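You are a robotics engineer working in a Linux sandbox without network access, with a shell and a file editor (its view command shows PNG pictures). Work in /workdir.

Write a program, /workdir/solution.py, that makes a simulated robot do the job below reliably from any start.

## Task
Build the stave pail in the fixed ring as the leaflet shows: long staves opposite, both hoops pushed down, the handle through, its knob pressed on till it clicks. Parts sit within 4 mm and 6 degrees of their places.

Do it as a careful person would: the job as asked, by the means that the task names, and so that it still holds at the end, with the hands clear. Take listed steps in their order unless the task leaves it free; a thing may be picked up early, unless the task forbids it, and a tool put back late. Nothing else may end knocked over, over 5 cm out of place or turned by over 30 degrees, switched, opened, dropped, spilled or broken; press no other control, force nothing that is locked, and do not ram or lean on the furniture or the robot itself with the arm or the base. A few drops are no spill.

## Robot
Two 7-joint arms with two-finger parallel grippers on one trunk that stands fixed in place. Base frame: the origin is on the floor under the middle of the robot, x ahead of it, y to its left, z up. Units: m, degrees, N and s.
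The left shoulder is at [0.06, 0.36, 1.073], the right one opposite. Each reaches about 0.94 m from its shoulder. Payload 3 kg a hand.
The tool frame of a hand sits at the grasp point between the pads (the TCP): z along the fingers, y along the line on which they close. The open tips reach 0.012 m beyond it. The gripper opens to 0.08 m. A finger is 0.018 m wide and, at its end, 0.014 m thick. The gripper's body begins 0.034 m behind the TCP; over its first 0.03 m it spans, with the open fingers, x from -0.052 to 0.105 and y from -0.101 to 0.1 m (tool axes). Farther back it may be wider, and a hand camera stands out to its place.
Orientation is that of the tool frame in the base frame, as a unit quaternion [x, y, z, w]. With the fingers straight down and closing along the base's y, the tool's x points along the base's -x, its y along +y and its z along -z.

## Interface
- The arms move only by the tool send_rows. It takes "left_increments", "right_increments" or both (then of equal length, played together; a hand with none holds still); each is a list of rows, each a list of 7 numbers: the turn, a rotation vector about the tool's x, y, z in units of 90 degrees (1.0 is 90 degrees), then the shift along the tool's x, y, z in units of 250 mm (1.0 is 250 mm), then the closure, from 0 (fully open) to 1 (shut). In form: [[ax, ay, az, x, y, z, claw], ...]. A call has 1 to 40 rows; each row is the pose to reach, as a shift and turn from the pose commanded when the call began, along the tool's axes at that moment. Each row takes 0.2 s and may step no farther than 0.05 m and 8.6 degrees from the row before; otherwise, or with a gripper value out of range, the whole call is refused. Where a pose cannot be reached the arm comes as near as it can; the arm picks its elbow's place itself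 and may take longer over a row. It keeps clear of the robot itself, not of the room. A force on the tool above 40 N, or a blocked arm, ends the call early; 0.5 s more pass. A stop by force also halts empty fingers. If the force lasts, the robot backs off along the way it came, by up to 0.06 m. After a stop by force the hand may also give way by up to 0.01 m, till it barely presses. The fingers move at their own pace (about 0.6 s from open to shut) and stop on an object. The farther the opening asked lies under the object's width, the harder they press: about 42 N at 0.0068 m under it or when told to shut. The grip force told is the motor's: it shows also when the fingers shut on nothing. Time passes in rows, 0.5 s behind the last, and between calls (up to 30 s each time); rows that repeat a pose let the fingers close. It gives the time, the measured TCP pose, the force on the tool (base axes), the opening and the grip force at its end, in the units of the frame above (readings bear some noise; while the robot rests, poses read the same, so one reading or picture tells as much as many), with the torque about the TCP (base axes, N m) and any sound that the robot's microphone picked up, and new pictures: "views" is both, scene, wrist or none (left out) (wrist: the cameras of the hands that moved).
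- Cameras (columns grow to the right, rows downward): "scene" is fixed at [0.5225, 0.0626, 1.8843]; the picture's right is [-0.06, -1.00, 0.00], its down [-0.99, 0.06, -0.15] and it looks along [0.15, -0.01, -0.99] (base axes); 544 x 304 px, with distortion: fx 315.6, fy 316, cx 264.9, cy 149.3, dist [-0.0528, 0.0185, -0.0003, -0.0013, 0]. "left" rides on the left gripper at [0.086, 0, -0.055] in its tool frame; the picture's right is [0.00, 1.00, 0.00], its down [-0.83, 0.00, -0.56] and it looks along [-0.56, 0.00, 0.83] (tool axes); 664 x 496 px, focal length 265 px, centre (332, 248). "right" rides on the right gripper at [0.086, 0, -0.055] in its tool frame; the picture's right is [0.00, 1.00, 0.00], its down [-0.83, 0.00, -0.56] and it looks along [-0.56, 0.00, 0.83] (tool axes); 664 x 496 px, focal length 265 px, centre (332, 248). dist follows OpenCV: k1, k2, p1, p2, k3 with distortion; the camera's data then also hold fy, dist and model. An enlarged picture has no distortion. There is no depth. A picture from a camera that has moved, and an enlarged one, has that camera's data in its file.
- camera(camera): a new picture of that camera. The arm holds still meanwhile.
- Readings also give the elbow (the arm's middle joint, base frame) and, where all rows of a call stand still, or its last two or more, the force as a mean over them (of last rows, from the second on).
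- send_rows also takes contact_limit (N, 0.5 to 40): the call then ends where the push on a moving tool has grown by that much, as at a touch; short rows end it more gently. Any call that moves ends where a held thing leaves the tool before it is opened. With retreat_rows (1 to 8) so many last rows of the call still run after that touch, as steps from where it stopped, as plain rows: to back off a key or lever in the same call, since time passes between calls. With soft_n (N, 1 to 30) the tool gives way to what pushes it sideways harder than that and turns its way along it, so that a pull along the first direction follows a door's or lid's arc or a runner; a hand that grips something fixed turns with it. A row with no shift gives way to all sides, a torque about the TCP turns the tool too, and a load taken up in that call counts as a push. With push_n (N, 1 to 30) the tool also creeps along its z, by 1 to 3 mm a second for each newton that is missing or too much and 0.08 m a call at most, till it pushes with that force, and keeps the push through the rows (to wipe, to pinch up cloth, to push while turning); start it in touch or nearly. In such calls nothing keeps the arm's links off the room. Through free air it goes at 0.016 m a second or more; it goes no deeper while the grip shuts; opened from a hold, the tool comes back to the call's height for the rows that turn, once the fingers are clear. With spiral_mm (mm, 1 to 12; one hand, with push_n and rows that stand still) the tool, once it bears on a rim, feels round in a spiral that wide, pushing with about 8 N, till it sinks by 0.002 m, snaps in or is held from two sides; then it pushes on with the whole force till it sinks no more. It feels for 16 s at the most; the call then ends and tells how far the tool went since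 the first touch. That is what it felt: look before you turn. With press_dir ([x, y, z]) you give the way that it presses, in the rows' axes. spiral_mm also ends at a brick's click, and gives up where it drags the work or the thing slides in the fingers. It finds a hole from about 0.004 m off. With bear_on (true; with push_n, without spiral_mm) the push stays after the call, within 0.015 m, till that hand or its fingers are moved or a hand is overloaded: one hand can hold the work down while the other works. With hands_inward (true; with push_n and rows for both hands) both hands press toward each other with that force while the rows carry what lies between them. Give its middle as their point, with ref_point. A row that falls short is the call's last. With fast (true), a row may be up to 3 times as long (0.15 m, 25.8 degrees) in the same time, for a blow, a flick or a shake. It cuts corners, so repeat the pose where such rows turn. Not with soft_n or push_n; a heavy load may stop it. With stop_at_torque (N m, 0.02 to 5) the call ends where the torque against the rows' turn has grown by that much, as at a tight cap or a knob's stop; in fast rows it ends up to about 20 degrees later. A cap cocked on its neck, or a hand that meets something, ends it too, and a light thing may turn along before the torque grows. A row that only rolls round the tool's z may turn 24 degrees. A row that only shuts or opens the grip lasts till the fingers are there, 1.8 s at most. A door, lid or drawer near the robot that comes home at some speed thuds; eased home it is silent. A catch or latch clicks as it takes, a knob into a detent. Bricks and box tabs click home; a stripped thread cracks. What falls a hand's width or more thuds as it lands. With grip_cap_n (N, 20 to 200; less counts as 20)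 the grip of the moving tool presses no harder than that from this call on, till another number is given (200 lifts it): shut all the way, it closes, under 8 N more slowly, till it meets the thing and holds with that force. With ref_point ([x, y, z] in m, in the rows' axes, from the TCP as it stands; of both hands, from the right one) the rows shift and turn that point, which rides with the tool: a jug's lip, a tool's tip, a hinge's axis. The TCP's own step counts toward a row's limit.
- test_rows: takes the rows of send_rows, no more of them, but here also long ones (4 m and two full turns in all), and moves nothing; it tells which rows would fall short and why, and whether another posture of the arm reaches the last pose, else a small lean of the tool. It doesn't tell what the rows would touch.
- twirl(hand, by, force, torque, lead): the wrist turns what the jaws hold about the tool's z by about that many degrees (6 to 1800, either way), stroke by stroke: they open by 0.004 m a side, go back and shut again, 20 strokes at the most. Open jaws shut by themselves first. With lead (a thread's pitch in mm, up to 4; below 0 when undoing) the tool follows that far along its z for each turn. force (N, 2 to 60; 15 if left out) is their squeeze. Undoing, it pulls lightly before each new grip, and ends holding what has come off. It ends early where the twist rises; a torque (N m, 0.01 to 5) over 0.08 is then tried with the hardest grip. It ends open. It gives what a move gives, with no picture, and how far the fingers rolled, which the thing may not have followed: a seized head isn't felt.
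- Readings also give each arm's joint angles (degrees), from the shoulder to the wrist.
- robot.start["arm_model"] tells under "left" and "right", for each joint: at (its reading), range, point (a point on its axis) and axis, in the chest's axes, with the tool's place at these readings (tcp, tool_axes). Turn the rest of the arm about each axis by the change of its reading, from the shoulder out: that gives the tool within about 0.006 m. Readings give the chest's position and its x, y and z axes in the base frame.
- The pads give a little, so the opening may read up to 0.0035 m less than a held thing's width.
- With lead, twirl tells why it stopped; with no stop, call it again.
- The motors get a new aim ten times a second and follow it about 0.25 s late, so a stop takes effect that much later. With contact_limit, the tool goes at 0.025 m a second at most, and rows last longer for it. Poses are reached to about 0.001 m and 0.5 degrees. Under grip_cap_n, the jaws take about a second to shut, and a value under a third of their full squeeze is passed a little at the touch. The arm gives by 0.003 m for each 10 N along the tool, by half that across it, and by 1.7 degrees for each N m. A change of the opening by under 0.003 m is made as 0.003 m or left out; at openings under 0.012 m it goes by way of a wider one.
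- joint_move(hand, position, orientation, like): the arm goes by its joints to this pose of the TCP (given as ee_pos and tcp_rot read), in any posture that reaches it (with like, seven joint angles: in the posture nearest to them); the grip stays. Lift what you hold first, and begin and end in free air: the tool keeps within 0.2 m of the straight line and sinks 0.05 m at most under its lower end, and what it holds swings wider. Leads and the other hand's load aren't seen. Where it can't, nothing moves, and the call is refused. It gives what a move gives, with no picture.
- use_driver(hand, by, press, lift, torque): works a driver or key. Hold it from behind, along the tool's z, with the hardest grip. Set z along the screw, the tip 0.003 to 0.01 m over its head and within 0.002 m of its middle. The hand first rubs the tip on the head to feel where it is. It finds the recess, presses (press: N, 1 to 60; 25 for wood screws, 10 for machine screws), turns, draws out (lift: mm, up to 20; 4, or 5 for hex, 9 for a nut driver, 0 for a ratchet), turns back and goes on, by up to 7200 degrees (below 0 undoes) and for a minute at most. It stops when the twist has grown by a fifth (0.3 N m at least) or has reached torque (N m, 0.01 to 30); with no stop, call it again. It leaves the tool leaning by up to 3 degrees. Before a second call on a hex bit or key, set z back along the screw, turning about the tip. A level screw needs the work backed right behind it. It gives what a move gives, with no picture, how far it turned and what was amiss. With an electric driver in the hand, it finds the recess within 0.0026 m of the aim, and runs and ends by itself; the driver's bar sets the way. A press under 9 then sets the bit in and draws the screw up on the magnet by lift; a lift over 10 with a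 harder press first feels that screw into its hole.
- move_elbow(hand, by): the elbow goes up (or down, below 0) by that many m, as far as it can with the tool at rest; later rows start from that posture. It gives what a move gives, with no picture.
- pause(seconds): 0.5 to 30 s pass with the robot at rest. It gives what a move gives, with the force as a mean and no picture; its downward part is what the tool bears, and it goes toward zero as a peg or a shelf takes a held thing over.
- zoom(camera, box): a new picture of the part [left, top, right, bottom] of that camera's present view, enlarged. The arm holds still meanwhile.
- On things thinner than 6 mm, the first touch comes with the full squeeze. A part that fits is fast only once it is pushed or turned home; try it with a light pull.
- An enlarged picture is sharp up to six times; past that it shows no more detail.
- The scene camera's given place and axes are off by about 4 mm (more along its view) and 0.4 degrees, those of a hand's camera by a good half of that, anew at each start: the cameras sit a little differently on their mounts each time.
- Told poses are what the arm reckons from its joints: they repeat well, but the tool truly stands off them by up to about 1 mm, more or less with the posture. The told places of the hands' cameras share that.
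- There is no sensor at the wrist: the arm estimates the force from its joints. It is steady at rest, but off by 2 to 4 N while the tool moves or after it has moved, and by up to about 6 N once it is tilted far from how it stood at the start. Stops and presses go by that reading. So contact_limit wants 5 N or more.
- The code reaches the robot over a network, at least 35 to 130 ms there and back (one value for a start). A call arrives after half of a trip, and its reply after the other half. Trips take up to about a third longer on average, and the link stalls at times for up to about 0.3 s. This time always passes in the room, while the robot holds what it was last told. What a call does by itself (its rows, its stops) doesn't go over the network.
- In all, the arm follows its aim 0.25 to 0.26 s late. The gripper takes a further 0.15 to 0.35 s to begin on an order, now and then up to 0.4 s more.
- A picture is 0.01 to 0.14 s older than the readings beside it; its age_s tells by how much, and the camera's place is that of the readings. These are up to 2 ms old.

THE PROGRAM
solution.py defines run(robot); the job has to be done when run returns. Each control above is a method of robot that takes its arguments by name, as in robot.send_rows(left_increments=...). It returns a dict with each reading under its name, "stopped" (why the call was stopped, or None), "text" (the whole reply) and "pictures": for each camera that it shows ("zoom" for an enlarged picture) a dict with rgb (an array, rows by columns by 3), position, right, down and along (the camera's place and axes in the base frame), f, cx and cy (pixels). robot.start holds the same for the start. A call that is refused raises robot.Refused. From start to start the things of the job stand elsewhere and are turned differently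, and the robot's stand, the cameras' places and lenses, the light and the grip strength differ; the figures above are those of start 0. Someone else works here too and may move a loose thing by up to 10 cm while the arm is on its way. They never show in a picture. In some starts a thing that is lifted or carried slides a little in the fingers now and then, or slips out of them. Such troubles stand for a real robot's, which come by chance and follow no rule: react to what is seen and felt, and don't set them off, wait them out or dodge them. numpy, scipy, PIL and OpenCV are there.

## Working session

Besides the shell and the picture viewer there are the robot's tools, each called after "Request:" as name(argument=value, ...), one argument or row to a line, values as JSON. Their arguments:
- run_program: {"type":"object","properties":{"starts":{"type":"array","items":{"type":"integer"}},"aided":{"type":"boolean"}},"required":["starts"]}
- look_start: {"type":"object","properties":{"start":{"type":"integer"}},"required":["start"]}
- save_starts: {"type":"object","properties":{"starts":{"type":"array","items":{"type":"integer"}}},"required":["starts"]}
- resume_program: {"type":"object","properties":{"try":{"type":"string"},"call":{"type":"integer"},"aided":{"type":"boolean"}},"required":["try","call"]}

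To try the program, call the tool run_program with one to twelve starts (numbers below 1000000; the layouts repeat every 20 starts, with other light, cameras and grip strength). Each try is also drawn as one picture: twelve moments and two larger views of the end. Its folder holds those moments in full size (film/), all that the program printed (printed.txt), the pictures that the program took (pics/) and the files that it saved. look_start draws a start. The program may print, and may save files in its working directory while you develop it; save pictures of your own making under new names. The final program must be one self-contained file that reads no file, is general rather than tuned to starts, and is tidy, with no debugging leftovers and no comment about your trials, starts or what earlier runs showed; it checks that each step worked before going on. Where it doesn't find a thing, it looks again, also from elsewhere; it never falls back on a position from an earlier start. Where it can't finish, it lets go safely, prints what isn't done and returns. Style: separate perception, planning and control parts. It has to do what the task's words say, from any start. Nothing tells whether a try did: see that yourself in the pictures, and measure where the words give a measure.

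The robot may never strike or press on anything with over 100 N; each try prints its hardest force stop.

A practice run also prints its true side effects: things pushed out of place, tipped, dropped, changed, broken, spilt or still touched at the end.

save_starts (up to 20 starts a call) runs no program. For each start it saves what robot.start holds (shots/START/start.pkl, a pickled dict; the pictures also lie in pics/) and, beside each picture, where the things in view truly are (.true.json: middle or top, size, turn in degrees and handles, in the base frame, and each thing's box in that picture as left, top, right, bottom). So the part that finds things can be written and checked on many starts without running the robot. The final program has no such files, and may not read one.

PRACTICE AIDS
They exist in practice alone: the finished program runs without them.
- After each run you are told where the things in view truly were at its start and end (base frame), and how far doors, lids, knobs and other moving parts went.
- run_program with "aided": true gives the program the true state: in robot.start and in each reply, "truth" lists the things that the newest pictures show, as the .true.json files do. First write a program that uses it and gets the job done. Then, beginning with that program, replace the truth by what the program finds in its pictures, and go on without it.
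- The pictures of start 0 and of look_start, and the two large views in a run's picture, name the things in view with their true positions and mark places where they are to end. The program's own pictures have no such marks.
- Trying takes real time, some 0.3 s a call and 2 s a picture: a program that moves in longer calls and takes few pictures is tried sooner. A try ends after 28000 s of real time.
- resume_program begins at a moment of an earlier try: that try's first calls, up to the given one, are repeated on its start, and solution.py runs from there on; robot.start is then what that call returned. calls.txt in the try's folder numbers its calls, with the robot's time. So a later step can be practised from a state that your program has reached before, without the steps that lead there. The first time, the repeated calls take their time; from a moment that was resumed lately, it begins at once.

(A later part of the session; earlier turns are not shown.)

```bash
cd /workdir; wc -l dev/src/*; cat runs/044_start1/dbg.txt | tail -50; ls runs/044_start1 runs/044_start1/film
```

```text
    21 dev/src/00_head.py
   113 dev/src/10_geometry.py
   240 dev/src/20_shapes.py
   199 dev/src/30_views.py
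   273 dev/src/31_finding.py
   197 dev/src/40_routes.py
   168 dev/src/41_staves.py
   159 dev/src/42_loose.py
   150 dev/src/60_control.py
   235 dev/src/70_workshop.py
   240 dev/src/71_stavework.py
    90 dev/src/72_hoopwork.py
   176 dev/src/73_handlework.py
  2261 total
[88] ######## step 1
[88] === seat -90
[94] racked lean -0.4 sway 0.1 foot [-0.5 -0.5  0.2] sup 0.78 vs truth [0.9 0.7 0.4] tilt 0/0.4
[99] held LON shift [-1.3  0.6  0.5] turn [ 0.5 -0.1 -0. ] sup 0.80 vs truth [ 1.2 -0.1  0.8] tilt 0/0.4
[104] held LON shift [-0.8  0.3  1.2] turn [ 0.1 -0.1  0.3] sup 0.88 vs truth [0.1 1.3 0.1] tilt 0/0.3
[106] held LON shift [-0.3  0.2  0. ] turn [-0.1  0.1 -0.2] sup 0.86 vs truth [0.1 1.6 0.3] tilt 1/0.2
[138]    -> l-89 r72 z0 t0
[138] === seat 90
[147] racked lean -0.6 sway -0.0 foot [ 0.1 -0.6 -0.2] sup 0.87 vs truth [ 0.3  0.3 -0.1] tilt 0/0.6
[148]     STOP stopped in row 9 (left hand): the force on the tool passed its limit a [-3.1, -2.2, 7.3] [-0.3, -0.5, 0.6]
[148] PRINT Taking a stave: the left arm was stopped: stopped in row 9 (left hand): the force on the tool passed its limit at 48 N (the readings are from after the stop); the commanded pose is now the measured one
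[155] racked lean 0.0 sway 0.0 foot [-0.1  0.5  0.1] sup 0.69 vs truth [-0.5 -0.2  0.2] tilt 0/0.0
[161] racked lean -0.4 sway -0.0 foot [ 0.  -0.6 -0.3] sup 0.84 vs truth [-0.   0.4 -0.2] tilt 0/0.4
[162]     STOP stopped in row 5 (left hand): the force on the tool passed its limit a [-1.9, -2.2, 3.9] [0.1, 0.8, -0.1]
[162] PRINT Taking a stave: the left arm was stopped: stopped in row 5 (left hand): the force on the tool passed its limit at 51 N (the readings are from after the stop); the commanded pose is now the measured one
[169] racked lean -0.1 sway 0.0 foot [-0.3  0.4  0.1] sup 0.71 vs truth [-0.2 -0.   0.2] tilt 0/0.1
[175] racked lean -0.3 sway -0.0 foot [ 0.  -0.4 -0.3] sup 0.84 vs truth [-0.2  0.4 -0.1] tilt 0/0.3
[176]     STOP stopped in row 9 (left hand): the force on the tool passed its limit a [-5.8, -1.9, 4.6] [0.9, 0.6, 0.0]
[176] PRINT Taking a stave: the left arm was stopped: stopped in row 9 (left hand): the force on the tool passed its limit at 64 N (the readings are from after the stop); the commanded pose is now the measured one
[183] racked lean -0.0 sway -0.0 foot [-0.3  0.5  0.1] sup 0.69 vs truth [-0.3 -0.1  0.2] tilt 0/0.0
[189] racked lean -0.5 sway -0.1 foot [ 0.  -0.5 -0.3] sup 0.85 vs truth [ 0.2  0.4 -0.2] tilt 0/0.5
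[190]     STOP stopped in row 9 (left hand): the force on the tool passed its limit a [-1.9, -1.3, 2.7] [0.8, -0.2, 0.1]
[190] PRINT Taking a stave: the left arm was stopped: stopped in row 9 (left hand): the force on the tool passed its limit at 47 N (the readings are from after the stop); the commanded pose is now the measured one
[198] racked lean -0.1 sway 0.0 foot [-0.2  0.3  0.1] sup 0.67 vs truth [-0.2  0.   0.3] tilt 0/0.1
[204] racked lean -0.6 sway -0.0 foot [ 0.1 -0.1 -0.4] sup 0.86 vs truth [ 0.3  0.1 -0.3] tilt 0/0.6
[205]     STOP stopped in row 9 (left hand): the force on the tool passed its limit a [-6.2, -1.9, 5.5] [0.4, -0.2, -0.2]
[205] PRINT Taking a stave: the left arm was stopped: stopped in row 9 (left hand): the force on the tool passed its limit at 49 N (the readings are from after the stop); the commanded pose is now the measured one
[212] racked lean -0.1 sway -0.0 foot [-0.1  0.1  0.1] sup 0.67 vs truth [-0.3 -0.   0.2] tilt 0/0.1
[218] racked lean -0.5 sway -0.1 foot [ 0.1 -0.6 -0.3] sup 0.83 vs truth [ 0.1  0.6 -0.2] tilt 0/0.5
[219]     STOP stopped in row 9 (left hand): the force on the tool passed its limit a [-4.0, -2.2, 2.0] [0.3, -0.8, -0.1]
[219] PRINT Taking a stave: the left arm was stopped: stopped in row 9 (left hand): the force on the tool passed its limit at 47 N (the readings are from after the stop); the commanded pose is now the measured one
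[226] racked lean -0.1 sway -0.0 foot [-0.3  0.6  0.1] sup 0.65 vs truth [-0.1 -0.   0.2] tilt 0/0.1
runs/044_start1:
calls.txt
dbg.txt
film
film.png
log.pkl
pics
printed.txt
solution.py

runs/044_start1/film:
00_115s.png
01_129s.png
02_137s.png
03_175s.png
04_194s.png
05_206s.png
06_233s.png
07_245s.png
08_277s.png
09_310s.png
10_328s.png
11_349s.png
```

```bash
cd /workdir; cat dev/src/00_head* dev/src/10_geometry* dev/src/20_shapes*
```

```text
"""Builds the stave pail: ten staves, two hoops, the handle and its knob.

The file has five parts: geometry, the parts' shapes, perception, planning and control.
The job at its end strings them together. Lengths are in metres, forces in newtons,
and a pose is a 4 x 4 matrix.
"""
import itertools
import math
from dataclasses import dataclass

import cv2
import numpy as np
from scipy.optimize import least_squares
from scipy.spatial import ConvexHull
from scipy.spatial.transform import Rotation


class Trouble(Exception):
    """A step did not work out; it may be tried again."""


# ======================================================================================
# Geometry
# ======================================================================================

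X, Y, Z = np.eye(3)


def unit(vectors):
    vectors = np.asarray(vectors, float)
    return vectors / np.maximum(np.linalg.norm(vectors, axis=-1, keepdims=True), 1e-12)


def dot(first, second):
    return np.sum(first * second, axis=-1)


def rotation(vector):
    """The rotation matrix of a rotation vector in radians."""
    return cv2.Rodrigues(np.array(vector, float))[0]


def turn(axis, degrees):
    return rotation(unit(axis) * math.radians(degrees))


def frame(z, y):
    """Axes with the given z, and with their y as near to the given one as can be."""
    z = unit(z)
    y = unit(y - z * dot(y, z))
    return np.column_stack([np.cross(y, z), y, z])


def pose(position=(0, 0, 0), axes=np.eye(3)):
    matrix = np.eye(4)
    matrix[:3, :3], matrix[:3, 3] = axes, position
    return matrix


def inverse(matrix):
    return pose(-matrix[:3, 3] @ matrix[:3, :3], matrix[:3, :3].T)


def outward(matrix, points):
    """Points given in a pose's own axes, as seen from outside."""
    return np.asarray(points) @ matrix[:3, :3].T + matrix[:3, 3]


def inward(matrix, points):
    """Outside points in a pose's own axes."""
    return (np.asarray(points) - matrix[:3, 3]) @ matrix[:3, :3]


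def shifted(matrix, shift):
    return pose(matrix[:3, 3] + shift, matrix[:3, :3])


def backed(matrix, distance):
    """The pose drawn back along its own z."""
    return shifted(matrix, -distance * matrix[:3, 2])


def twisted(matrix, change, pivot=(0, 0, 0)):
    """The pose shifted by change[:3] and turned by change[3:] about a pivot, in its own axes."""
    axes = rotation(change[3:])
    return matrix @ pose(pivot - axes @ pivot + change[:3], axes)


def apart(first, second):
    """The distance and the angle in degrees between two poses."""
    cosine = (np.trace(first[:3, :3].T @ second[:3, :3]) - 1) / 2
    return (np.linalg.norm(first[:3, 3] - second[:3, 3]),
            math.degrees(math.acos(np.clip(cosine, -1, 1))))


def angle(first, second):
    """The angle in degrees between two directions."""
    return np.degrees(np.arccos(np.clip(dot(unit(first), unit(second)), -1, 1)))


def azimuth(vector):
    return math.degrees(math.atan2(vector[1], vector[0]))


def wrapped(degrees, about=0.0, period=360.0):
    return (degrees - about + period / 2) % period - period / 2 + about


def line(start, goal, step, degrees=5.0):
    """Evenly spaced poses from just after start up to goal."""
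    distance, swing = apart(start, goal)
    count = max(1, math.ceil(max(distance / step, swing / degrees)))
    vector = Rotation.from_matrix(start[:3, :3].T @ goal[:3, :3]).as_rotvec()
    return [pose(start[:3, 3] + share * (goal[:3, 3] - start[:3, 3]),
                 start[:3, :3] @ rotation(share * vector))
            for share in np.arange(1, count + 1) / count]


def grid(*axes):
    """All combinations of the given values, one to a row."""
    return np.stack(np.meshgrid(*axes, indexing="ij"), -1).reshape(-1, len(axes)).astype(float)


def span(reach, step):
    """Values from -reach to reach."""
    count = math.ceil(reach / step - 1e-9)
    return np.arange(-count, count + 1) * step


def chained(start, goals, step):
    """Evenly spaced poses through one goal after another."""
    return [between for first, second in zip([start, *goals], goals) for between in line(first, second, step)]


# ======================================================================================
# Shapes of the parts and of the hand
# ======================================================================================

class Shape:
    """A solid made of convex pieces, each given by its corners.

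    Its edges are sampled as `points` with their `tangents` and the `normals` of the two faces
    that meet there. Samples of one edge err together, so the longer it is, the less are their
    `votes`. `cloud` holds points all over the solid's edges, for measuring gaps.
    """

    def __init__(self, pieces, spacing=0.004):
        hulls = [ConvexHull(corners) for corners in pieces]
        faces = [np.unique(hull.equations.round(7), axis=0) for hull in hulls]
        self.planes = np.tile([0.0, 0.0, 0.0, -1.0], (len(faces), max(map(len, faces)), 1))
        for index, planes in enumerate(faces):
            self.planes[index, :len(planes)] = planes
        owners, points, tangents, normals, votes = map(np.array, zip(*(
            (index, *sample) for index, hull in enumerate(hulls)
            for sample in self._edge_samples(hull, spacing))))
        depths = self._piece_distances(points)
        depths[np.arange(len(points)), owners] = 1.0
        bare = depths.min(axis=1) > 1e-4
        self.points, self.tangents, self.normals = points[bare], tangents[bare], normals[bare]
        self.votes = votes[bare]
        self.sharp = dot(self.normals[:, 0], self.normals[:, 1]) < math.cos(math.radians(30))
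        cloud = np.concatenate([*pieces, points])
        self.cloud = cloud[np.unique(np.round(cloud / 0.004), axis=0, return_index=True)[1]]
        self.middle = (cloud.min(axis=0) + cloud.max(axis=0)) / 2
        self.radius = np.linalg.norm(cloud - self.middle, axis=1).max()

    @staticmethod
    def _edge_samples(hull, spacing):
        for facet, neighbours in enumerate(hull.neighbors):
            for corner, other in enumerate(neighbours):
                normals = hull.equations[[facet, other], :3]
                if other < facet or normals[0] @ normals[1] > 0.9995:
                    continue
                start, end = hull.points[np.delete(hull.simplices[facet], corner)]
                count = max(1, round(np.linalg.norm(end - start) / spacing))
                for share in (np.arange(count) + 0.5) / count:
                    yield start + share * (end - start), unit(end - start), normals, 5 / (4 + count)

    def add_outline(self, points, normal):
        """Adds a closed line that shows on a face, such as the rim of a hole."""
        self.points = np.r_[self.points, points]
        self.tangents = np.r_[self.tangents, unit(np.roll(points, -1, axis=0) - np.roll(points, 1, axis=0))]
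        self.normals = np.r_[self.normals, np.tile(normal, (len(points), 2, 1))]
        self.votes = np.r_[self.votes, np.full(len(points), 0.7)]
        self.sharp = np.r_[self.sharp, np.full(len(points), True)]

    def _plane_distances(self, points):
        flat = self.planes.reshape(-1, 4)
        return (points @ flat[:, :3].T + flat[:, 3]).reshape(len(points), *self.planes.shape[:2])

    def _piece_distances(self, points):
        return self._plane_distances(points).max(axis=2)

    def distance(self, points):
        """How far each point lies outside the solid at least; negative inside."""
        return self._piece_distances(points).min(axis=1)

    def hides(self, eye, points, growth=-2e-4):
        """Which points the solid, grown by so much, hides from the eye."""
        here = self._plane_distances(points) - growth
        there = self._plane_distances(eye[None]) - growth
        crossing = here / np.where(here == there, 1e-12, here - there)
        enters = np.where(here > 0, np.where(there > 0, 2.0, crossing), 0.0).max(axis=2)
        leaves = np.where((here <= 0) & (there > 0), crossing, 1.0).min(axis=2)
        return (enters < leaves).any(axis=1)


@dataclass(eq=False)
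class Body:
    """A shape at a pose."""
    shape: Shape
    pose: np.ndarray

    @property
    def middle(self):
        return outward(self.pose, self.shape.middle)

    @property
    def cloud(self):
        return outward(self.pose, self.shape.cloud)

    def distance(self, points):
        return self.shape.distance(inward(self.pose, points))


def all_but(bodies, *left_out):
    return [body for body in bodies if body not in left_out]


def revolved(profile, degrees):
    """The points of a (radius, height) profile, turned to each of the angles about z."""
    return np.array([[radius * math.cos(a), radius * math.sin(a), height]
                     for a in np.radians(degrees) for radius, height in profile])


def lathed(*profiles, sides=24):
    return Shape([revolved(profile, np.arange(sides) * 360 / sides) for profile in profiles], 0.003)


def annulus(profile, sides=60):
    return Shape([revolved(profile, np.array([k, k + 1]) * 360 / sides) for k in range(sides)], 0.01)


# The pail's frame has its origin on the axis, under the bottom. A stave's own frame is that of
# the pail when the stave stands at azimuth 0, so its x points outward.
STAVE_COUNT = 10
STAVE_SPAN = 360 / STAVE_COUNT
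TAPER = math.tan(math.radians(3))
STAVE_UP, STAVE_OUT = unit([-TAPER, 0, 1]), unit([1, 0, TAPER])
SHORT_HEIGHT, LONG_HEIGHT = 0.125, 0.19
HOLE_HEIGHT, HOLE_RADIUS = 0.165, 0.007
LEDGES = (0.028, 0.092)
BOTTOM_THICKNESS, BOTTOM_APOTHEM = 0.012, 0.075
RING_FOOT, RING_TOP, RING_RADIUS = -0.015, 0.016, 0.103
FOOT = np.array([0.079, 0.0, 0.008])
RACK_FLOOR, RACK_HEIGHT = 0.008, 0.031


def inner_radius(height):
    return 0.06965 - TAPER * height


def outer_radius(height, ledges=len(LEDGES)):
    """The radius of a stave's outer face, above so many of its ledges."""
    return 0.08425 - TAPER * height - 0.00215 * ledges


def stave_shape(crown):
    """A stave whose top is given as (height, share of the full width) levels."""
    def section(height, ledges, share=1.0, inner=None):
        inner = inner or inner_radius(height)
        half = (STAVE_SPAN / 2 - 0.2) * share
        side = inner * math.tan(math.radians(half))
        return np.vstack([[[inner, -side, height], [inner, side, height]],
                          revolved([(outer_radius(height, ledges), height)],
                                   np.linspace(-half, half, 5))])

    tongue = [section(h, 0, 0.97, BOTTOM_APOTHEM + 0.0005) for h in (0, BOTTOM_THICKNESS)]
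    lower = [section(h, 0) for h in (BOTTOM_THICKNESS, LEDGES[0])]
    middle = [section(h, 1) for h in LEDGES]
    upper = [section(LEDGES[1], 2)] + [section(h, 2, share) for h, share in crown]
    return Shape([np.vstack(piece) for piece in (tongue, lower, middle, upper)], 0.003)


def holed(stave):
    """The stave with the rims of the handle's hole on both its faces."""
    turns = np.radians(np.arange(0, 360, 18))
    ys, zs = HOLE_RADIUS * np.cos(turns), HOLE_HEIGHT + HOLE_RADIUS * np.sin(turns)
    stave.add_outline(np.column_stack([inner_radius(zs), ys, zs]), -STAVE_OUT)
    stave.add_outline(np.column_stack([np.sqrt(outer_radius(zs) ** 2 - ys ** 2), ys, zs]), STAVE_OUT)
    return stave


def hoop_shape(radius, height, ledge, wall=0.0022):
    """A hoop of this radius at the middle of its wall, with its origin at the lower rim."""
    shape = annulus(list(itertools.product((radius - wall / 2, radius + wall / 2), (0, height))))
    shape.wall_radius, shape.height, shape.ledge = radius, height, ledge
    return shape


def hoop_seat(shape, pail):
    return pail @ pose(shape.ledge * Z)


SHORT_STAVE = stave_shape([(SHORT_HEIGHT, 1.0)])
LONG_STAVE = holed(stave_shape([(0.171, 1.0), (0.182, 0.9), (0.188, 0.63), (LONG_HEIGHT, 0.3)]))
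BROAD_HOOP = hoop_shape(0.0824, 0.018, LEDGES[0])
NARROW_HOOP = hoop_shape(0.0769, 0.012, LEDGES[1])
RING = annulus([(0.0848, RING_FOOT), (RING_RADIUS, RING_FOOT), (RING_RADIUS, RING_TOP),
                (0.0867, RING_TOP), (0.0848, RING_TOP - 0.002)])
BOTTOM = Shape([revolved([(BOTTOM_APOTHEM / math.cos(math.radians(STAVE_SPAN / 2)), height)
                          for height in (0, BOTTOM_THICKNESS)],
                         np.arange(STAVE_COUNT) * STAVE_SPAN)])
RING_DISC = lathed([(RING_RADIUS, RING_FOOT), (RING_RADIUS, RING_TOP)])
RACK = Shape([grid((-0.123, 0.123), (-0.125, 0.125), (0, RACK_HEIGHT))])

# The handle's origin is at its tip, the knob's at the mouth of its hole; z is their axis.
ROD_RADIUS, ROD_LENGTH, HEAD_RADIUS, HANDLE_LENGTH = 0.006, 0.158, 0.011, 0.18
KNOB_HEIGHT, KNOB_DEPTH, REST_HEIGHT = 0.02, 0.012, 0.018
HANDLE = lathed([(0.004, 0), (ROD_RADIUS, 0.004), (ROD_RADIUS, ROD_LENGTH)],
                [(0.008, ROD_LENGTH), (HEAD_RADIUS, ROD_LENGTH + 0.003),
                 (HEAD_RADIUS, ROD_LENGTH + 0.014), (0.0065, HANDLE_LENGTH)])
KNOB = lathed([(0.008, 0), (HEAD_RADIUS, 0.003), (HEAD_RADIUS, 0.013), (0.0065, KNOB_HEIGHT)])

# The hand in its tool frame, as (lowest corner, highest corner) boxes. A finger's boxes count y
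# from its pad.
FULL_OPENING, FINGERTIP = 0.08, 0.012
PALM_BOXES = np.array([
    [(-0.019, -0.102, -0.11), (0.019, 0.102, -0.034)],
    [(-0.026, -0.07, -0.11), (0.026, 0.07, -0.055)],
    [(-0.032, -0.04, -0.11), (0.032, 0.04, -0.075)],
    [(-0.052, -0.019, -0.085), (-0.02, 0.019, -0.046)],
    [(0.072, -0.014, -0.086), (0.11, 0.014, -0.05)],
    [(0.02, -0.006, -0.1), (0.08, 0.006, -0.068)],
    [(-0.044, -0.044, -0.3), (0.044, 0.044, -0.1)]])
FINGER_BOXES = np.array([
    [(-0.009, 0, -0.008), (0.009, 0.014, FINGERTIP)],
    [(-0.0105, 0, -0.018), (0.0105, 0.02, -0.008)],
    [(-0.011, 0, -0.034), (0.011, 0.026, -0.018)]])


def finger_boxes(opening):
    boxes = FINGER_BOXES + Y * opening / 2
    return np.concatenate([boxes, np.sort(boxes * [1, -1, 1], axis=1)])


def hand_boxes(opening):
    return np.concatenate([PALM_BOXES, finger_boxes(opening)])


def hand_distance(tool, opening, points):
    """How far each point is from the hand; negative inside."""
    boxes = hand_boxes(opening)
    beyond = (np.abs(inward(tool, points)[:, None] - boxes.mean(axis=1))
              - (boxes[:, 1] - boxes[:, 0]) / 2)
    return (np.linalg.norm(np.maximum(beyond, 0), axis=2)
            + np.minimum(beyond.max(axis=2), 0)).min(axis=1)


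def hand_cloud(opening, spacing=0.014):
    """Points on the hand's surface, in the tool frame."""
    clouds = []
    for low, high in hand_boxes(opening):
        points = grid(*(np.linspace(a, b, math.ceil((b - a) / spacing) + 1)
                        for a, b in zip(low, high)))
        clouds.append(points[(np.isclose(points, low) | np.isclose(points, high)).any(axis=1)])
    cloud = np.concatenate(clouds)
    return cloud[hand_distance(np.eye(4), opening, cloud) > -1e-4]


def finger_shape(opening):
    return Shape([grid(*box.T) for box in finger_boxes(opening)], 1.0)
```

```bash
cd /workdir; cat dev/src/40_routes* dev/src/41_staves*
```

```text
# ======================================================================================
# Planning: what an arm can reach, and its ways through free air
# ======================================================================================

DOWN = frame(-Z, Y)


def poses_of(coordinates):
    """Tool poses from rows of (x, y, z, tilt about x, tilt about y, yaw from DOWN)."""
    coordinates = np.atleast_2d(coordinates)
    tilts = Rotation.from_rotvec(coordinates[:, 3:] * [1, 1, 0])
    yaws = Rotation.from_rotvec(coordinates[:, 3:] * [0, 0, 1])
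    poses = np.tile(np.eye(4), (len(coordinates), 1, 1))
    poses[:, :3, :3] = (tilts * yaws).as_matrix() @ DOWN
    poses[:, :3, 3] = coordinates[:, :3]
    return poses


def effort(first, second):
    """The length of a way between coordinates, with turns counted in."""
    return np.linalg.norm((second - first) * [1, 1, 1, 0.25, 0.25, 0.2], axis=-1)


class Kinematics:
    """One arm's reach with its elbow up. Its twist is the hand's turn on the wrist, in degrees."""

    def __init__(self, model, chest):
        points = outward(chest, model["point"])
        axes = np.array(model["axis"]) @ chest[:3, :3].T
        self.first_tool = chest @ pose(model["tcp"], frame(*np.array(model["tool_axes"])[[2, 1]]))
        self.shoulder = points[0]
        self.upper_arm = np.linalg.norm(points[3] - points[0])
        self.forearm = np.linalg.norm(points[4] - points[3])
        self.crook = math.acos(abs(unit(points[4] - points[3]) @ unit(axes[4])))
        wrist = inward(self.first_tool, points[5])
        self.behind, self.aside = -wrist[2], math.hypot(*wrist[:2])
        self.sense = -np.sign(axes[6] @ self.first_tool[:3, 2])
        self.twist_zero = azimuth(wrist) - self.sense * model["at"][6]
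        self.twist_range = np.sort(self.twist_at(np.array(model["range"][6])))

    def twist_at(self, last_joint):
        return self.twist_zero + self.sense * last_joint

    def spare(self, tools):
        """How much farther the arm could stretch."""
        way = tools[..., :3, 3] - self.shoulder
        along = dot(way, tools[..., :3, 2])
        across = np.sqrt(np.maximum(dot(way, way) - along ** 2, 0))
        return self.upper_arm + self.forearm - np.hypot(along - self.behind, across - self.aside)

    def wrist_angles(self, tools):
        """The twist, the bend between forearm and hand, and that bend's roll from downward."""
        z = tools[..., :3, 2]
        stem = tools[..., :3, 3] - self.behind * z - self.shoulder
        forearm = unit(stem)
        for _ in range(3):
            side = -unit(forearm - z * dot(forearm, z)[..., None])
            wrist = stem + self.aside * side
            length = np.linalg.norm(wrist, axis=-1)
            cosine = (self.forearm ** 2 + length ** 2 - self.upper_arm ** 2) / (2 * self.forearm * length)
            dip = (np.arccos(np.clip(cosine, -1, 1)) + self.crook)[..., None]
            ahead = unit(wrist)
            forearm = ahead * np.cos(dip) - unit(Z - ahead * ahead[..., 2:]) * np.sin(dip)
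        twist = np.degrees(np.arctan2(dot(side, tools[..., :3, 1]), dot(side, tools[..., :3, 0])))
        roll = angle(np.cross(forearm, z), np.cross(forearm, -Z))
        return wrapped(twist, self.twist_range.mean()), angle(forearm, z), roll

    def twist_room(self, tools):
        """Degrees left to the end of the twist, with what a swing of the elbow adds."""
        twist = self.wrist_angles(tools)[0]
        swing = np.interp(self.spare(tools), [0.0, 0.03], [-4.0, 10.0])
        return np.minimum(twist - self.twist_range[0], self.twist_range[1] - twist) + swing

    def ease(self, tools):
        """Above zero where the arm is neither stretched, twisted to its end nor straight at the wrist."""
        _, bend, roll = self.wrist_angles(tools)
        return np.min([(self.spare(tools) - 0.002) / 0.002, self.twist_room(tools) / 3,
                       (bend - 20) / 20, (130 - roll) / 20], axis=0)

    def coordinates(self, tool, twist=None):
        """The inverse of poses_of, with the yaw counted the way that the wrist can go."""
        tilt = unit(np.cross(-Z, tool[:3, 2])) * math.radians(angle(-Z, tool[:3, 2]))
        yaw = azimuth((rotation(-tilt) @ tool[:3, :3] @ DOWN.T)[:, 0])
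        leaning = [np.r_[tool[:3, 3], share * tilt[:2], math.radians(yaw)] for share in np.linspace(0, 1, 8)]
        twists = self.wrist_angles(poses_of(leaning))[0]
        by_tilt = wrapped(np.diff(twists)).sum()
        upright = (twists[-1] if twist is None else twist) - by_tilt
        yaw = wrapped(yaw, upright + azimuth(tool[:3, 3] - self.shoulder))
        return np.r_[tool[:3, 3], tilt[:2], math.radians(yaw)]


class Relief:
    """The heights of all that stands above a floor, grown by a clearance."""

    CELL, CORNER, CELLS = 0.004, np.array([0.0, -1.0]), (400, 500)

    def __init__(self, floor, points, clearance=0.012):
        heights = np.full(self.CELLS, floor, np.float32)
        np.maximum.at(heights, self._cells(points), points[:, 2])
        size = 2 * round(clearance / self.CELL) + 1
        disc = cv2.getStructuringElement(cv2.MORPH_ELLIPSE, (size, size))
        self.heights = cv2.dilate(heights, disc) + 0.008

    def _cells(self, points):
        cells = np.rint((points[..., :2] - self.CORNER) / self.CELL).astype(int)
        cells = np.clip(cells, 0, np.array(self.CELLS) - 1)
        return cells[..., 0], cells[..., 1]

    def clears(self, tools, cloud):
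        """Whether a cloud that rides on the tool stays above everything, for each pose."""
        points = cloud @ np.swapaxes(tools[..., :3, :3], -1, -2) + tools[..., None, :3, 3]
        return (points[..., 2] > self.heights[self._cells(points)]).all(axis=-1)


class Router:
    """Finds ways and viewpoints for a hand with all that it carries."""

    def __init__(self, kinematics, relief, cloud):
        self.kinematics, self.relief, self.cloud = kinematics, relief, cloud
        self.random = np.random.default_rng(0)

    def admits(self, tools):
        return (self.kinematics.ease(tools) > 0) & self.relief.clears(tools, self.cloud)

    def _is_open(self, start, goal):
        count = max(2, math.ceil(effort(start, goal) / 0.012))
        tools = poses_of(np.linspace(start, goal, count + 1))
        ease, twists = self.kinematics.ease(tools), self.kinematics.wrist_angles(tools)[0]
        return (ease.min() >= min(0, ease[0], ease[-1]) and np.abs(np.diff(twists)).max() < 30
                and self.relief.clears(tools[1:-1], self.cloud).all())

    def _corners(self, start, goal):
        if self._is_open(start, goal):
            return []
        lifted = grid([0], [0], np.arange(0.02, 0.25, 0.02), [0], [0], [0])
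        for spread in (0.5, 1.0, 2.0):
            shares = np.repeat(self.random.choice([0, 0, 0.25, 0.5, 0.75, 1, 1], (900, 2)), 3, axis=1)
            noise = self.random.normal(size=(900, 6)) * [0.05, 0.05, 0.05, 0.15, 0.15, 0.3]
            vias = start + shares * (goal - start) + spread * (noise + [0, 0, 0.04, 0, 0, 0])
            vias = vias[self.admits(poses_of(vias))]
            vias = vias[np.argsort(effort(start, vias) + effort(vias, goal))][:200]
            vias = sorted([*vias, *(via for via in np.r_[start + lifted, goal + lifted]
                                    if self.admits(poses_of(via))[0])],
                          key=lambda via: effort(start, via) + effort(via, goal))
            firsts, lasts = [], []
            for via in vias:
                from_start, to_goal = self._is_open(start, via), self._is_open(via, goal)
                if from_start and to_goal:
                    return [via]
                firsts += [via] * int(from_start)
                lasts += [via] * int(to_goal)
            pairs = sorted(itertools.product(firsts[:25], lasts[:25]),
                           key=lambda p: effort(start, p[0]) + effort(*p) + effort(p[1], goal))
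            for pair in pairs[:250]:
                if self._is_open(*pair):
                    return list(pair)
        raise Trouble("there is no free way for the hand")

    def route(self, start, twist, goal):
        """The poses of a free way, spaced as rows."""
        ends = [self.kinematics.coordinates(start, twist), self.kinematics.coordinates(goal)]
        corners = [ends[0], *self._corners(*ends), ends[1]]
        poses = []
        for first, second in zip(corners, corners[1:]):
            way = second - first
            count = math.ceil(max(np.linalg.norm(way[:3]) / 0.04,
                                  (np.linalg.norm(way[3:5]) + abs(way[5])) / math.radians(8), 1))
            poses += list(poses_of(np.linspace(first, second, count + 1)[1:]))
        return poses

    def viewpoint(self, mount, target, direction, distance, twist, bearing=Z):
        """The free tool pose that comes nearest to the wish.

        The camera is to stand at that distance and in that direction from the target, and to see
        it along `bearing` in its own axes.
        """
        count = 6000
        directions = unit(unit(direction) + self.random.normal(size=(count, 3))
                          * self.random.choice([0.03, 0.15, 0.4], (count, 1)))
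        distances = distance * np.exp(self.random.choice([-0.15, 0, 0, 0.15, 0.3, 0.5], count))
        sides = unit(np.cross(directions, self.random.normal(size=(count, 3))))
        cameras = np.tile(np.eye(4), (count, 1, 1))
        cameras[:, :3, :3] = (np.stack([np.cross(directions, sides), sides, -directions], axis=-1)
                              @ frame(bearing, Y).T)
        cameras[:, :3, 3] = target + directions * distances[:, None]
        tools = cameras @ inverse(mount)
        twists, bends, rolls = self.kinematics.wrist_angles(tools)
        costs = ((angle(directions, direction) / 15) ** 2 + (np.log(distances / distance) / 0.25) ** 2
                 + ((twists - twist) / 50) ** 2)
        easy = ((self.kinematics.spare(tools) > 0.008) & (self.kinematics.twist_room(tools) > 20)
                & (bends > 35) & (bends < 140) & (rolls < 70))
        for tool in tools[easy][np.argsort(costs[easy])]:
            if self.relief.clears(shifted(tool, -0.01 * Z), self.cloud):
                return tool
        raise Trouble("the camera cannot get a look at it")


# ======================================================================================
# Planning: grips on the staves, and their ways into the ring
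# ======================================================================================

GROOVE_AIM = 0.0008
FACE_OPENING, EDGE_OPENING, LET_GO_OPENING, NUDGE_OPENING = 0.028, 0.072, 0.018, 0.024
LOOSE_EDGE_OPENING = 0.052


def mid_wall(height):
    return (inner_radius(height) + outer_radius(height)) / 2


def face_grip(side, slant=0.0, offset=0.0, depth=0.012):
    """The tool in a short stave's frame, with the pads on its faces and the tips so deep."""
    height = SHORT_HEIGHT - depth + FINGERTIP
    return pose([mid_wall(height), offset, height], frame(turn(STAVE_OUT, slant) @ -STAVE_UP, side * STAVE_OUT))


def edge_grip(side, slant):
    """The tool in a long stave's frame, with the pads on its edges beside the hole."""
    return pose([mid_wall(HOLE_HEIGHT) + 0.001, 0, HOLE_HEIGHT + 0.003],
                frame(turn(Y, slant) @ -STAVE_UP, side * Y))


def shortfall(values, wanted):
    return np.maximum(wanted - np.asarray(values), 0)


class Surroundings:
    """The bodies round a stave's place, for measuring the gaps to them point by point."""

    def __init__(self, bodies, place):
        middle = outward(place, SHORT_STAVE.middle)
        self.neighbours = [(body, body.cloud) for body in bodies
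                           if np.linalg.norm((body.middle - middle)[:2]) < 0.06]
        cloud = np.concatenate([np.zeros((0, 3)), *(body.cloud for body in bodies)])
        self.tops = cloud[cloud[:, 2] > place[2, 3] + LEDGES[1]]

    def hand_gaps(self, tool, opening):
        return hand_distance(tool, opening, self.tops)

    def gaps(self, stave):
        own = stave.cloud
        return np.concatenate([[1.0], *(np.r_[body.distance(own), stave.distance(cloud)]
                                        for body, cloud in self.neighbours)])


@dataclass
class Seating:
    """A way to bring a stave home: the grip, and how the stave stands when it is let go."""
    cost: float
    grip: np.ndarray
    lean: float = 0.0
    sway: float = 0.0
    rise: float = 0.002


def strain(kinematics, tool):
    """How far a pose is from being reached with ease, as a length."""
    return (shortfall(kinematics.spare(tool), 0.005)
            + 0.0003 * shortfall(kinematics.twist_room(tool), 3.0))


def plan_long_seating(kinematics, source, place, racked, seated):
    """The least slanted grip that reaches both the stave in the rack and its place."""
    def seating(side, slant):
        grip = edge_grip(side, slant)
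        cost = 1e-4 * slant
        for end, surroundings in ((source, racked), (place, seated)):
            tools = np.array([shifted(end, rise * Z) @ grip for rise in (0, 0.06)])
            cost += (shortfall(kinematics.spare(tools), 0.012).sum() + 10 * strain(kinematics, tools).sum()
                     + 0.02 * shortfall(kinematics.ease(tools), 0).sum()
                     + shortfall(surroundings.hand_gaps(tools[0], EDGE_OPENING), 0.012).sum())
        return Seating(cost, grip)

    return min((seating(side, slant) for side in (-1, 1) for slant in range(0, 80, 2)),
               key=lambda option: option.cost)


def plan_short_seating(kinematics, source, place, seated):
    """The grip, and the least lean at letting go, that keep the hand clear and within reach."""
    def unpack(side, values):
        lean, sway, slant, offset, rise, depth = values
        return Seating(0.0, face_grip(side, slant, offset / 1000, depth / 1000), lean, sway, rise / 1000)

    def faults(values, side):
        plan = unpack(side, values)
        stave = Body(SHORT_STAVE, leaning(place, plan.lean, plan.sway, plan.rise * Z))
        tool = stave.pose @ plan.grip
        return np.r_[500 * shortfall(seated.hand_gaps(tool, LET_GO_OPENING), 0.007),
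                     1000 * shortfall(seated.gaps(stave), 0.0002),
                     10000 * strain(kinematics, tool),
                     10000 * strain(kinematics, shifted(source, 0.06 * Z) @ plan.grip),
                     (values - [0, 0, 0, 0, 3, 13]) * [0.35, 0.5, 0.07, 0.1, 0.2, 0.6]]

    options = []
    for side, lean, slant in itertools.product((-1, 1), (0, -8), (-15, 0, 15)):
        start = np.array([lean, 0, slant, 0, 6.0, 12.0])
        if np.linalg.norm(faults(start, side)) < 300:
            result = least_squares(faults, start, args=(side,), max_nfev=30, x_scale=[1, 1, 3, 3, 2, 2],
                                   bounds=([-12, -8, -30, -12, 3, 10], [5, 8, 30, 12, 9, 13]))
            options.append(unpack(side, result.x))
            options[-1].cost = result.cost
    return min(options, key=lambda option: option.cost, default=Seating(math.inf, np.eye(4)))


def plan_descent(router, load, place, plan, seated):
    """The held stave's poses from free air down to where it is let go."""
    grip = inverse(load.pose)

    def stave_at(values, rise):
        out, aside, lean, sway = values
        return Body(load.shape, leaning(place, lean, sway, (out / 1000, aside / 1000, rise)))

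    def faults(values, rise, below):
        stave = stave_at(values, rise)
        tool = stave.pose @ grip
        wanted = np.interp(rise, [0.012, 0.03, 0.06], [0.0002, 0.002, 0.005])
        in_groove = np.interp(rise, [0.016, 0.03], [20, 0.03])
        aim = np.interp(rise, [0.003, 0.01], [0, 1000 * GROOVE_AIM])
        return np.r_[500 * shortfall(seated.hand_gaps(tool, LET_GO_OPENING), 0.007),
                     np.interp(rise, [0.01, 0.03], [1000, 400]) * shortfall(seated.gaps(stave), wanted),
                     10000 * strain(router.kinematics, tool),
                     (values - below) * [0.15, 0.15, 0.25, 0.25],
                     (values[:2] - [aim, 0]) * in_groove, 0.05 * values[2:]]

    values, staves = np.array([0, 0, plan.lean, plan.sway]), []
    for rise in np.r_[np.arange(plan.rise, 0.036, 0.008), np.arange(0.045, 0.26, 0.015)]:
        values = least_squares(faults, values, args=(rise, values), max_nfev=25, x_scale=[2, 2, 1, 1]).x
        stave = stave_at(values, rise)
        tool = stave.pose @ grip
        if (router.kinematics.spare(tool) < 0.002 or seated.gaps(stave).min() < -0.003
                or seated.hand_gaps(tool, LET_GO_OPENING).min(initial=1.0) < -0.001):
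            break
        staves.append(stave.pose)
        if rise > 0.04 and router.relief.clears(shifted(tool, -0.003 * Z), router.cloud):
            return staves[::-1]
    raise Trouble("as it is held, there is no way down to the stave's place")


def plan_nudge(kinematics, stave, place, axes, seated):
    """The cost of the tool pose at which a fingertip has pushed a leaning stave upright, and that pose.

    The fingers straddle the stave's top, with the tool's axes near to the given ones.
    """
    way = -np.sign(stance(stave, place)[0])
    side = -way * np.sign(axes[:, 1] @ place[:3, 0])
    height = 2 * stave.shape.middle[2] - 0.007
    radius = inner_radius(height) - 0.002 if way > 0 else outer_radius(height) + 0.002

    def tool_at(values):
        turned = rotation(np.radians(values[:3])) @ axes
        corners = np.array([[x, side * NUDGE_OPENING / 2, FINGERTIP] for x in (-0.009, 0.009)]) @ turned.T
        foremost = abs((corners[0] - corners[1]) @ place[:3, 0]) / 2
        return pose(outward(place, [radius - way * foremost, values[3] / 1000, height]) - corners.mean(axis=0),
                    turned)

    def faults(values):
        tool = tool_at(values)
        return 1000 * np.r_[0.4 * shortfall(seated.hand_gaps(tool, NUDGE_OPENING), 0.007),
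                            10 * strain(kinematics, tool), values * [7e-5, 7e-5, 7e-5, 1e-4]]

    best = min((least_squares(faults, [0, 0, yaw, 0], max_nfev=25, bounds=([-23, -23, -26, -12], [23, 23, 26, 12]))
                for yaw in (-17, 0, 17)), key=lambda result: result.cost)
    return best.cost, tool_at(best.x)
```

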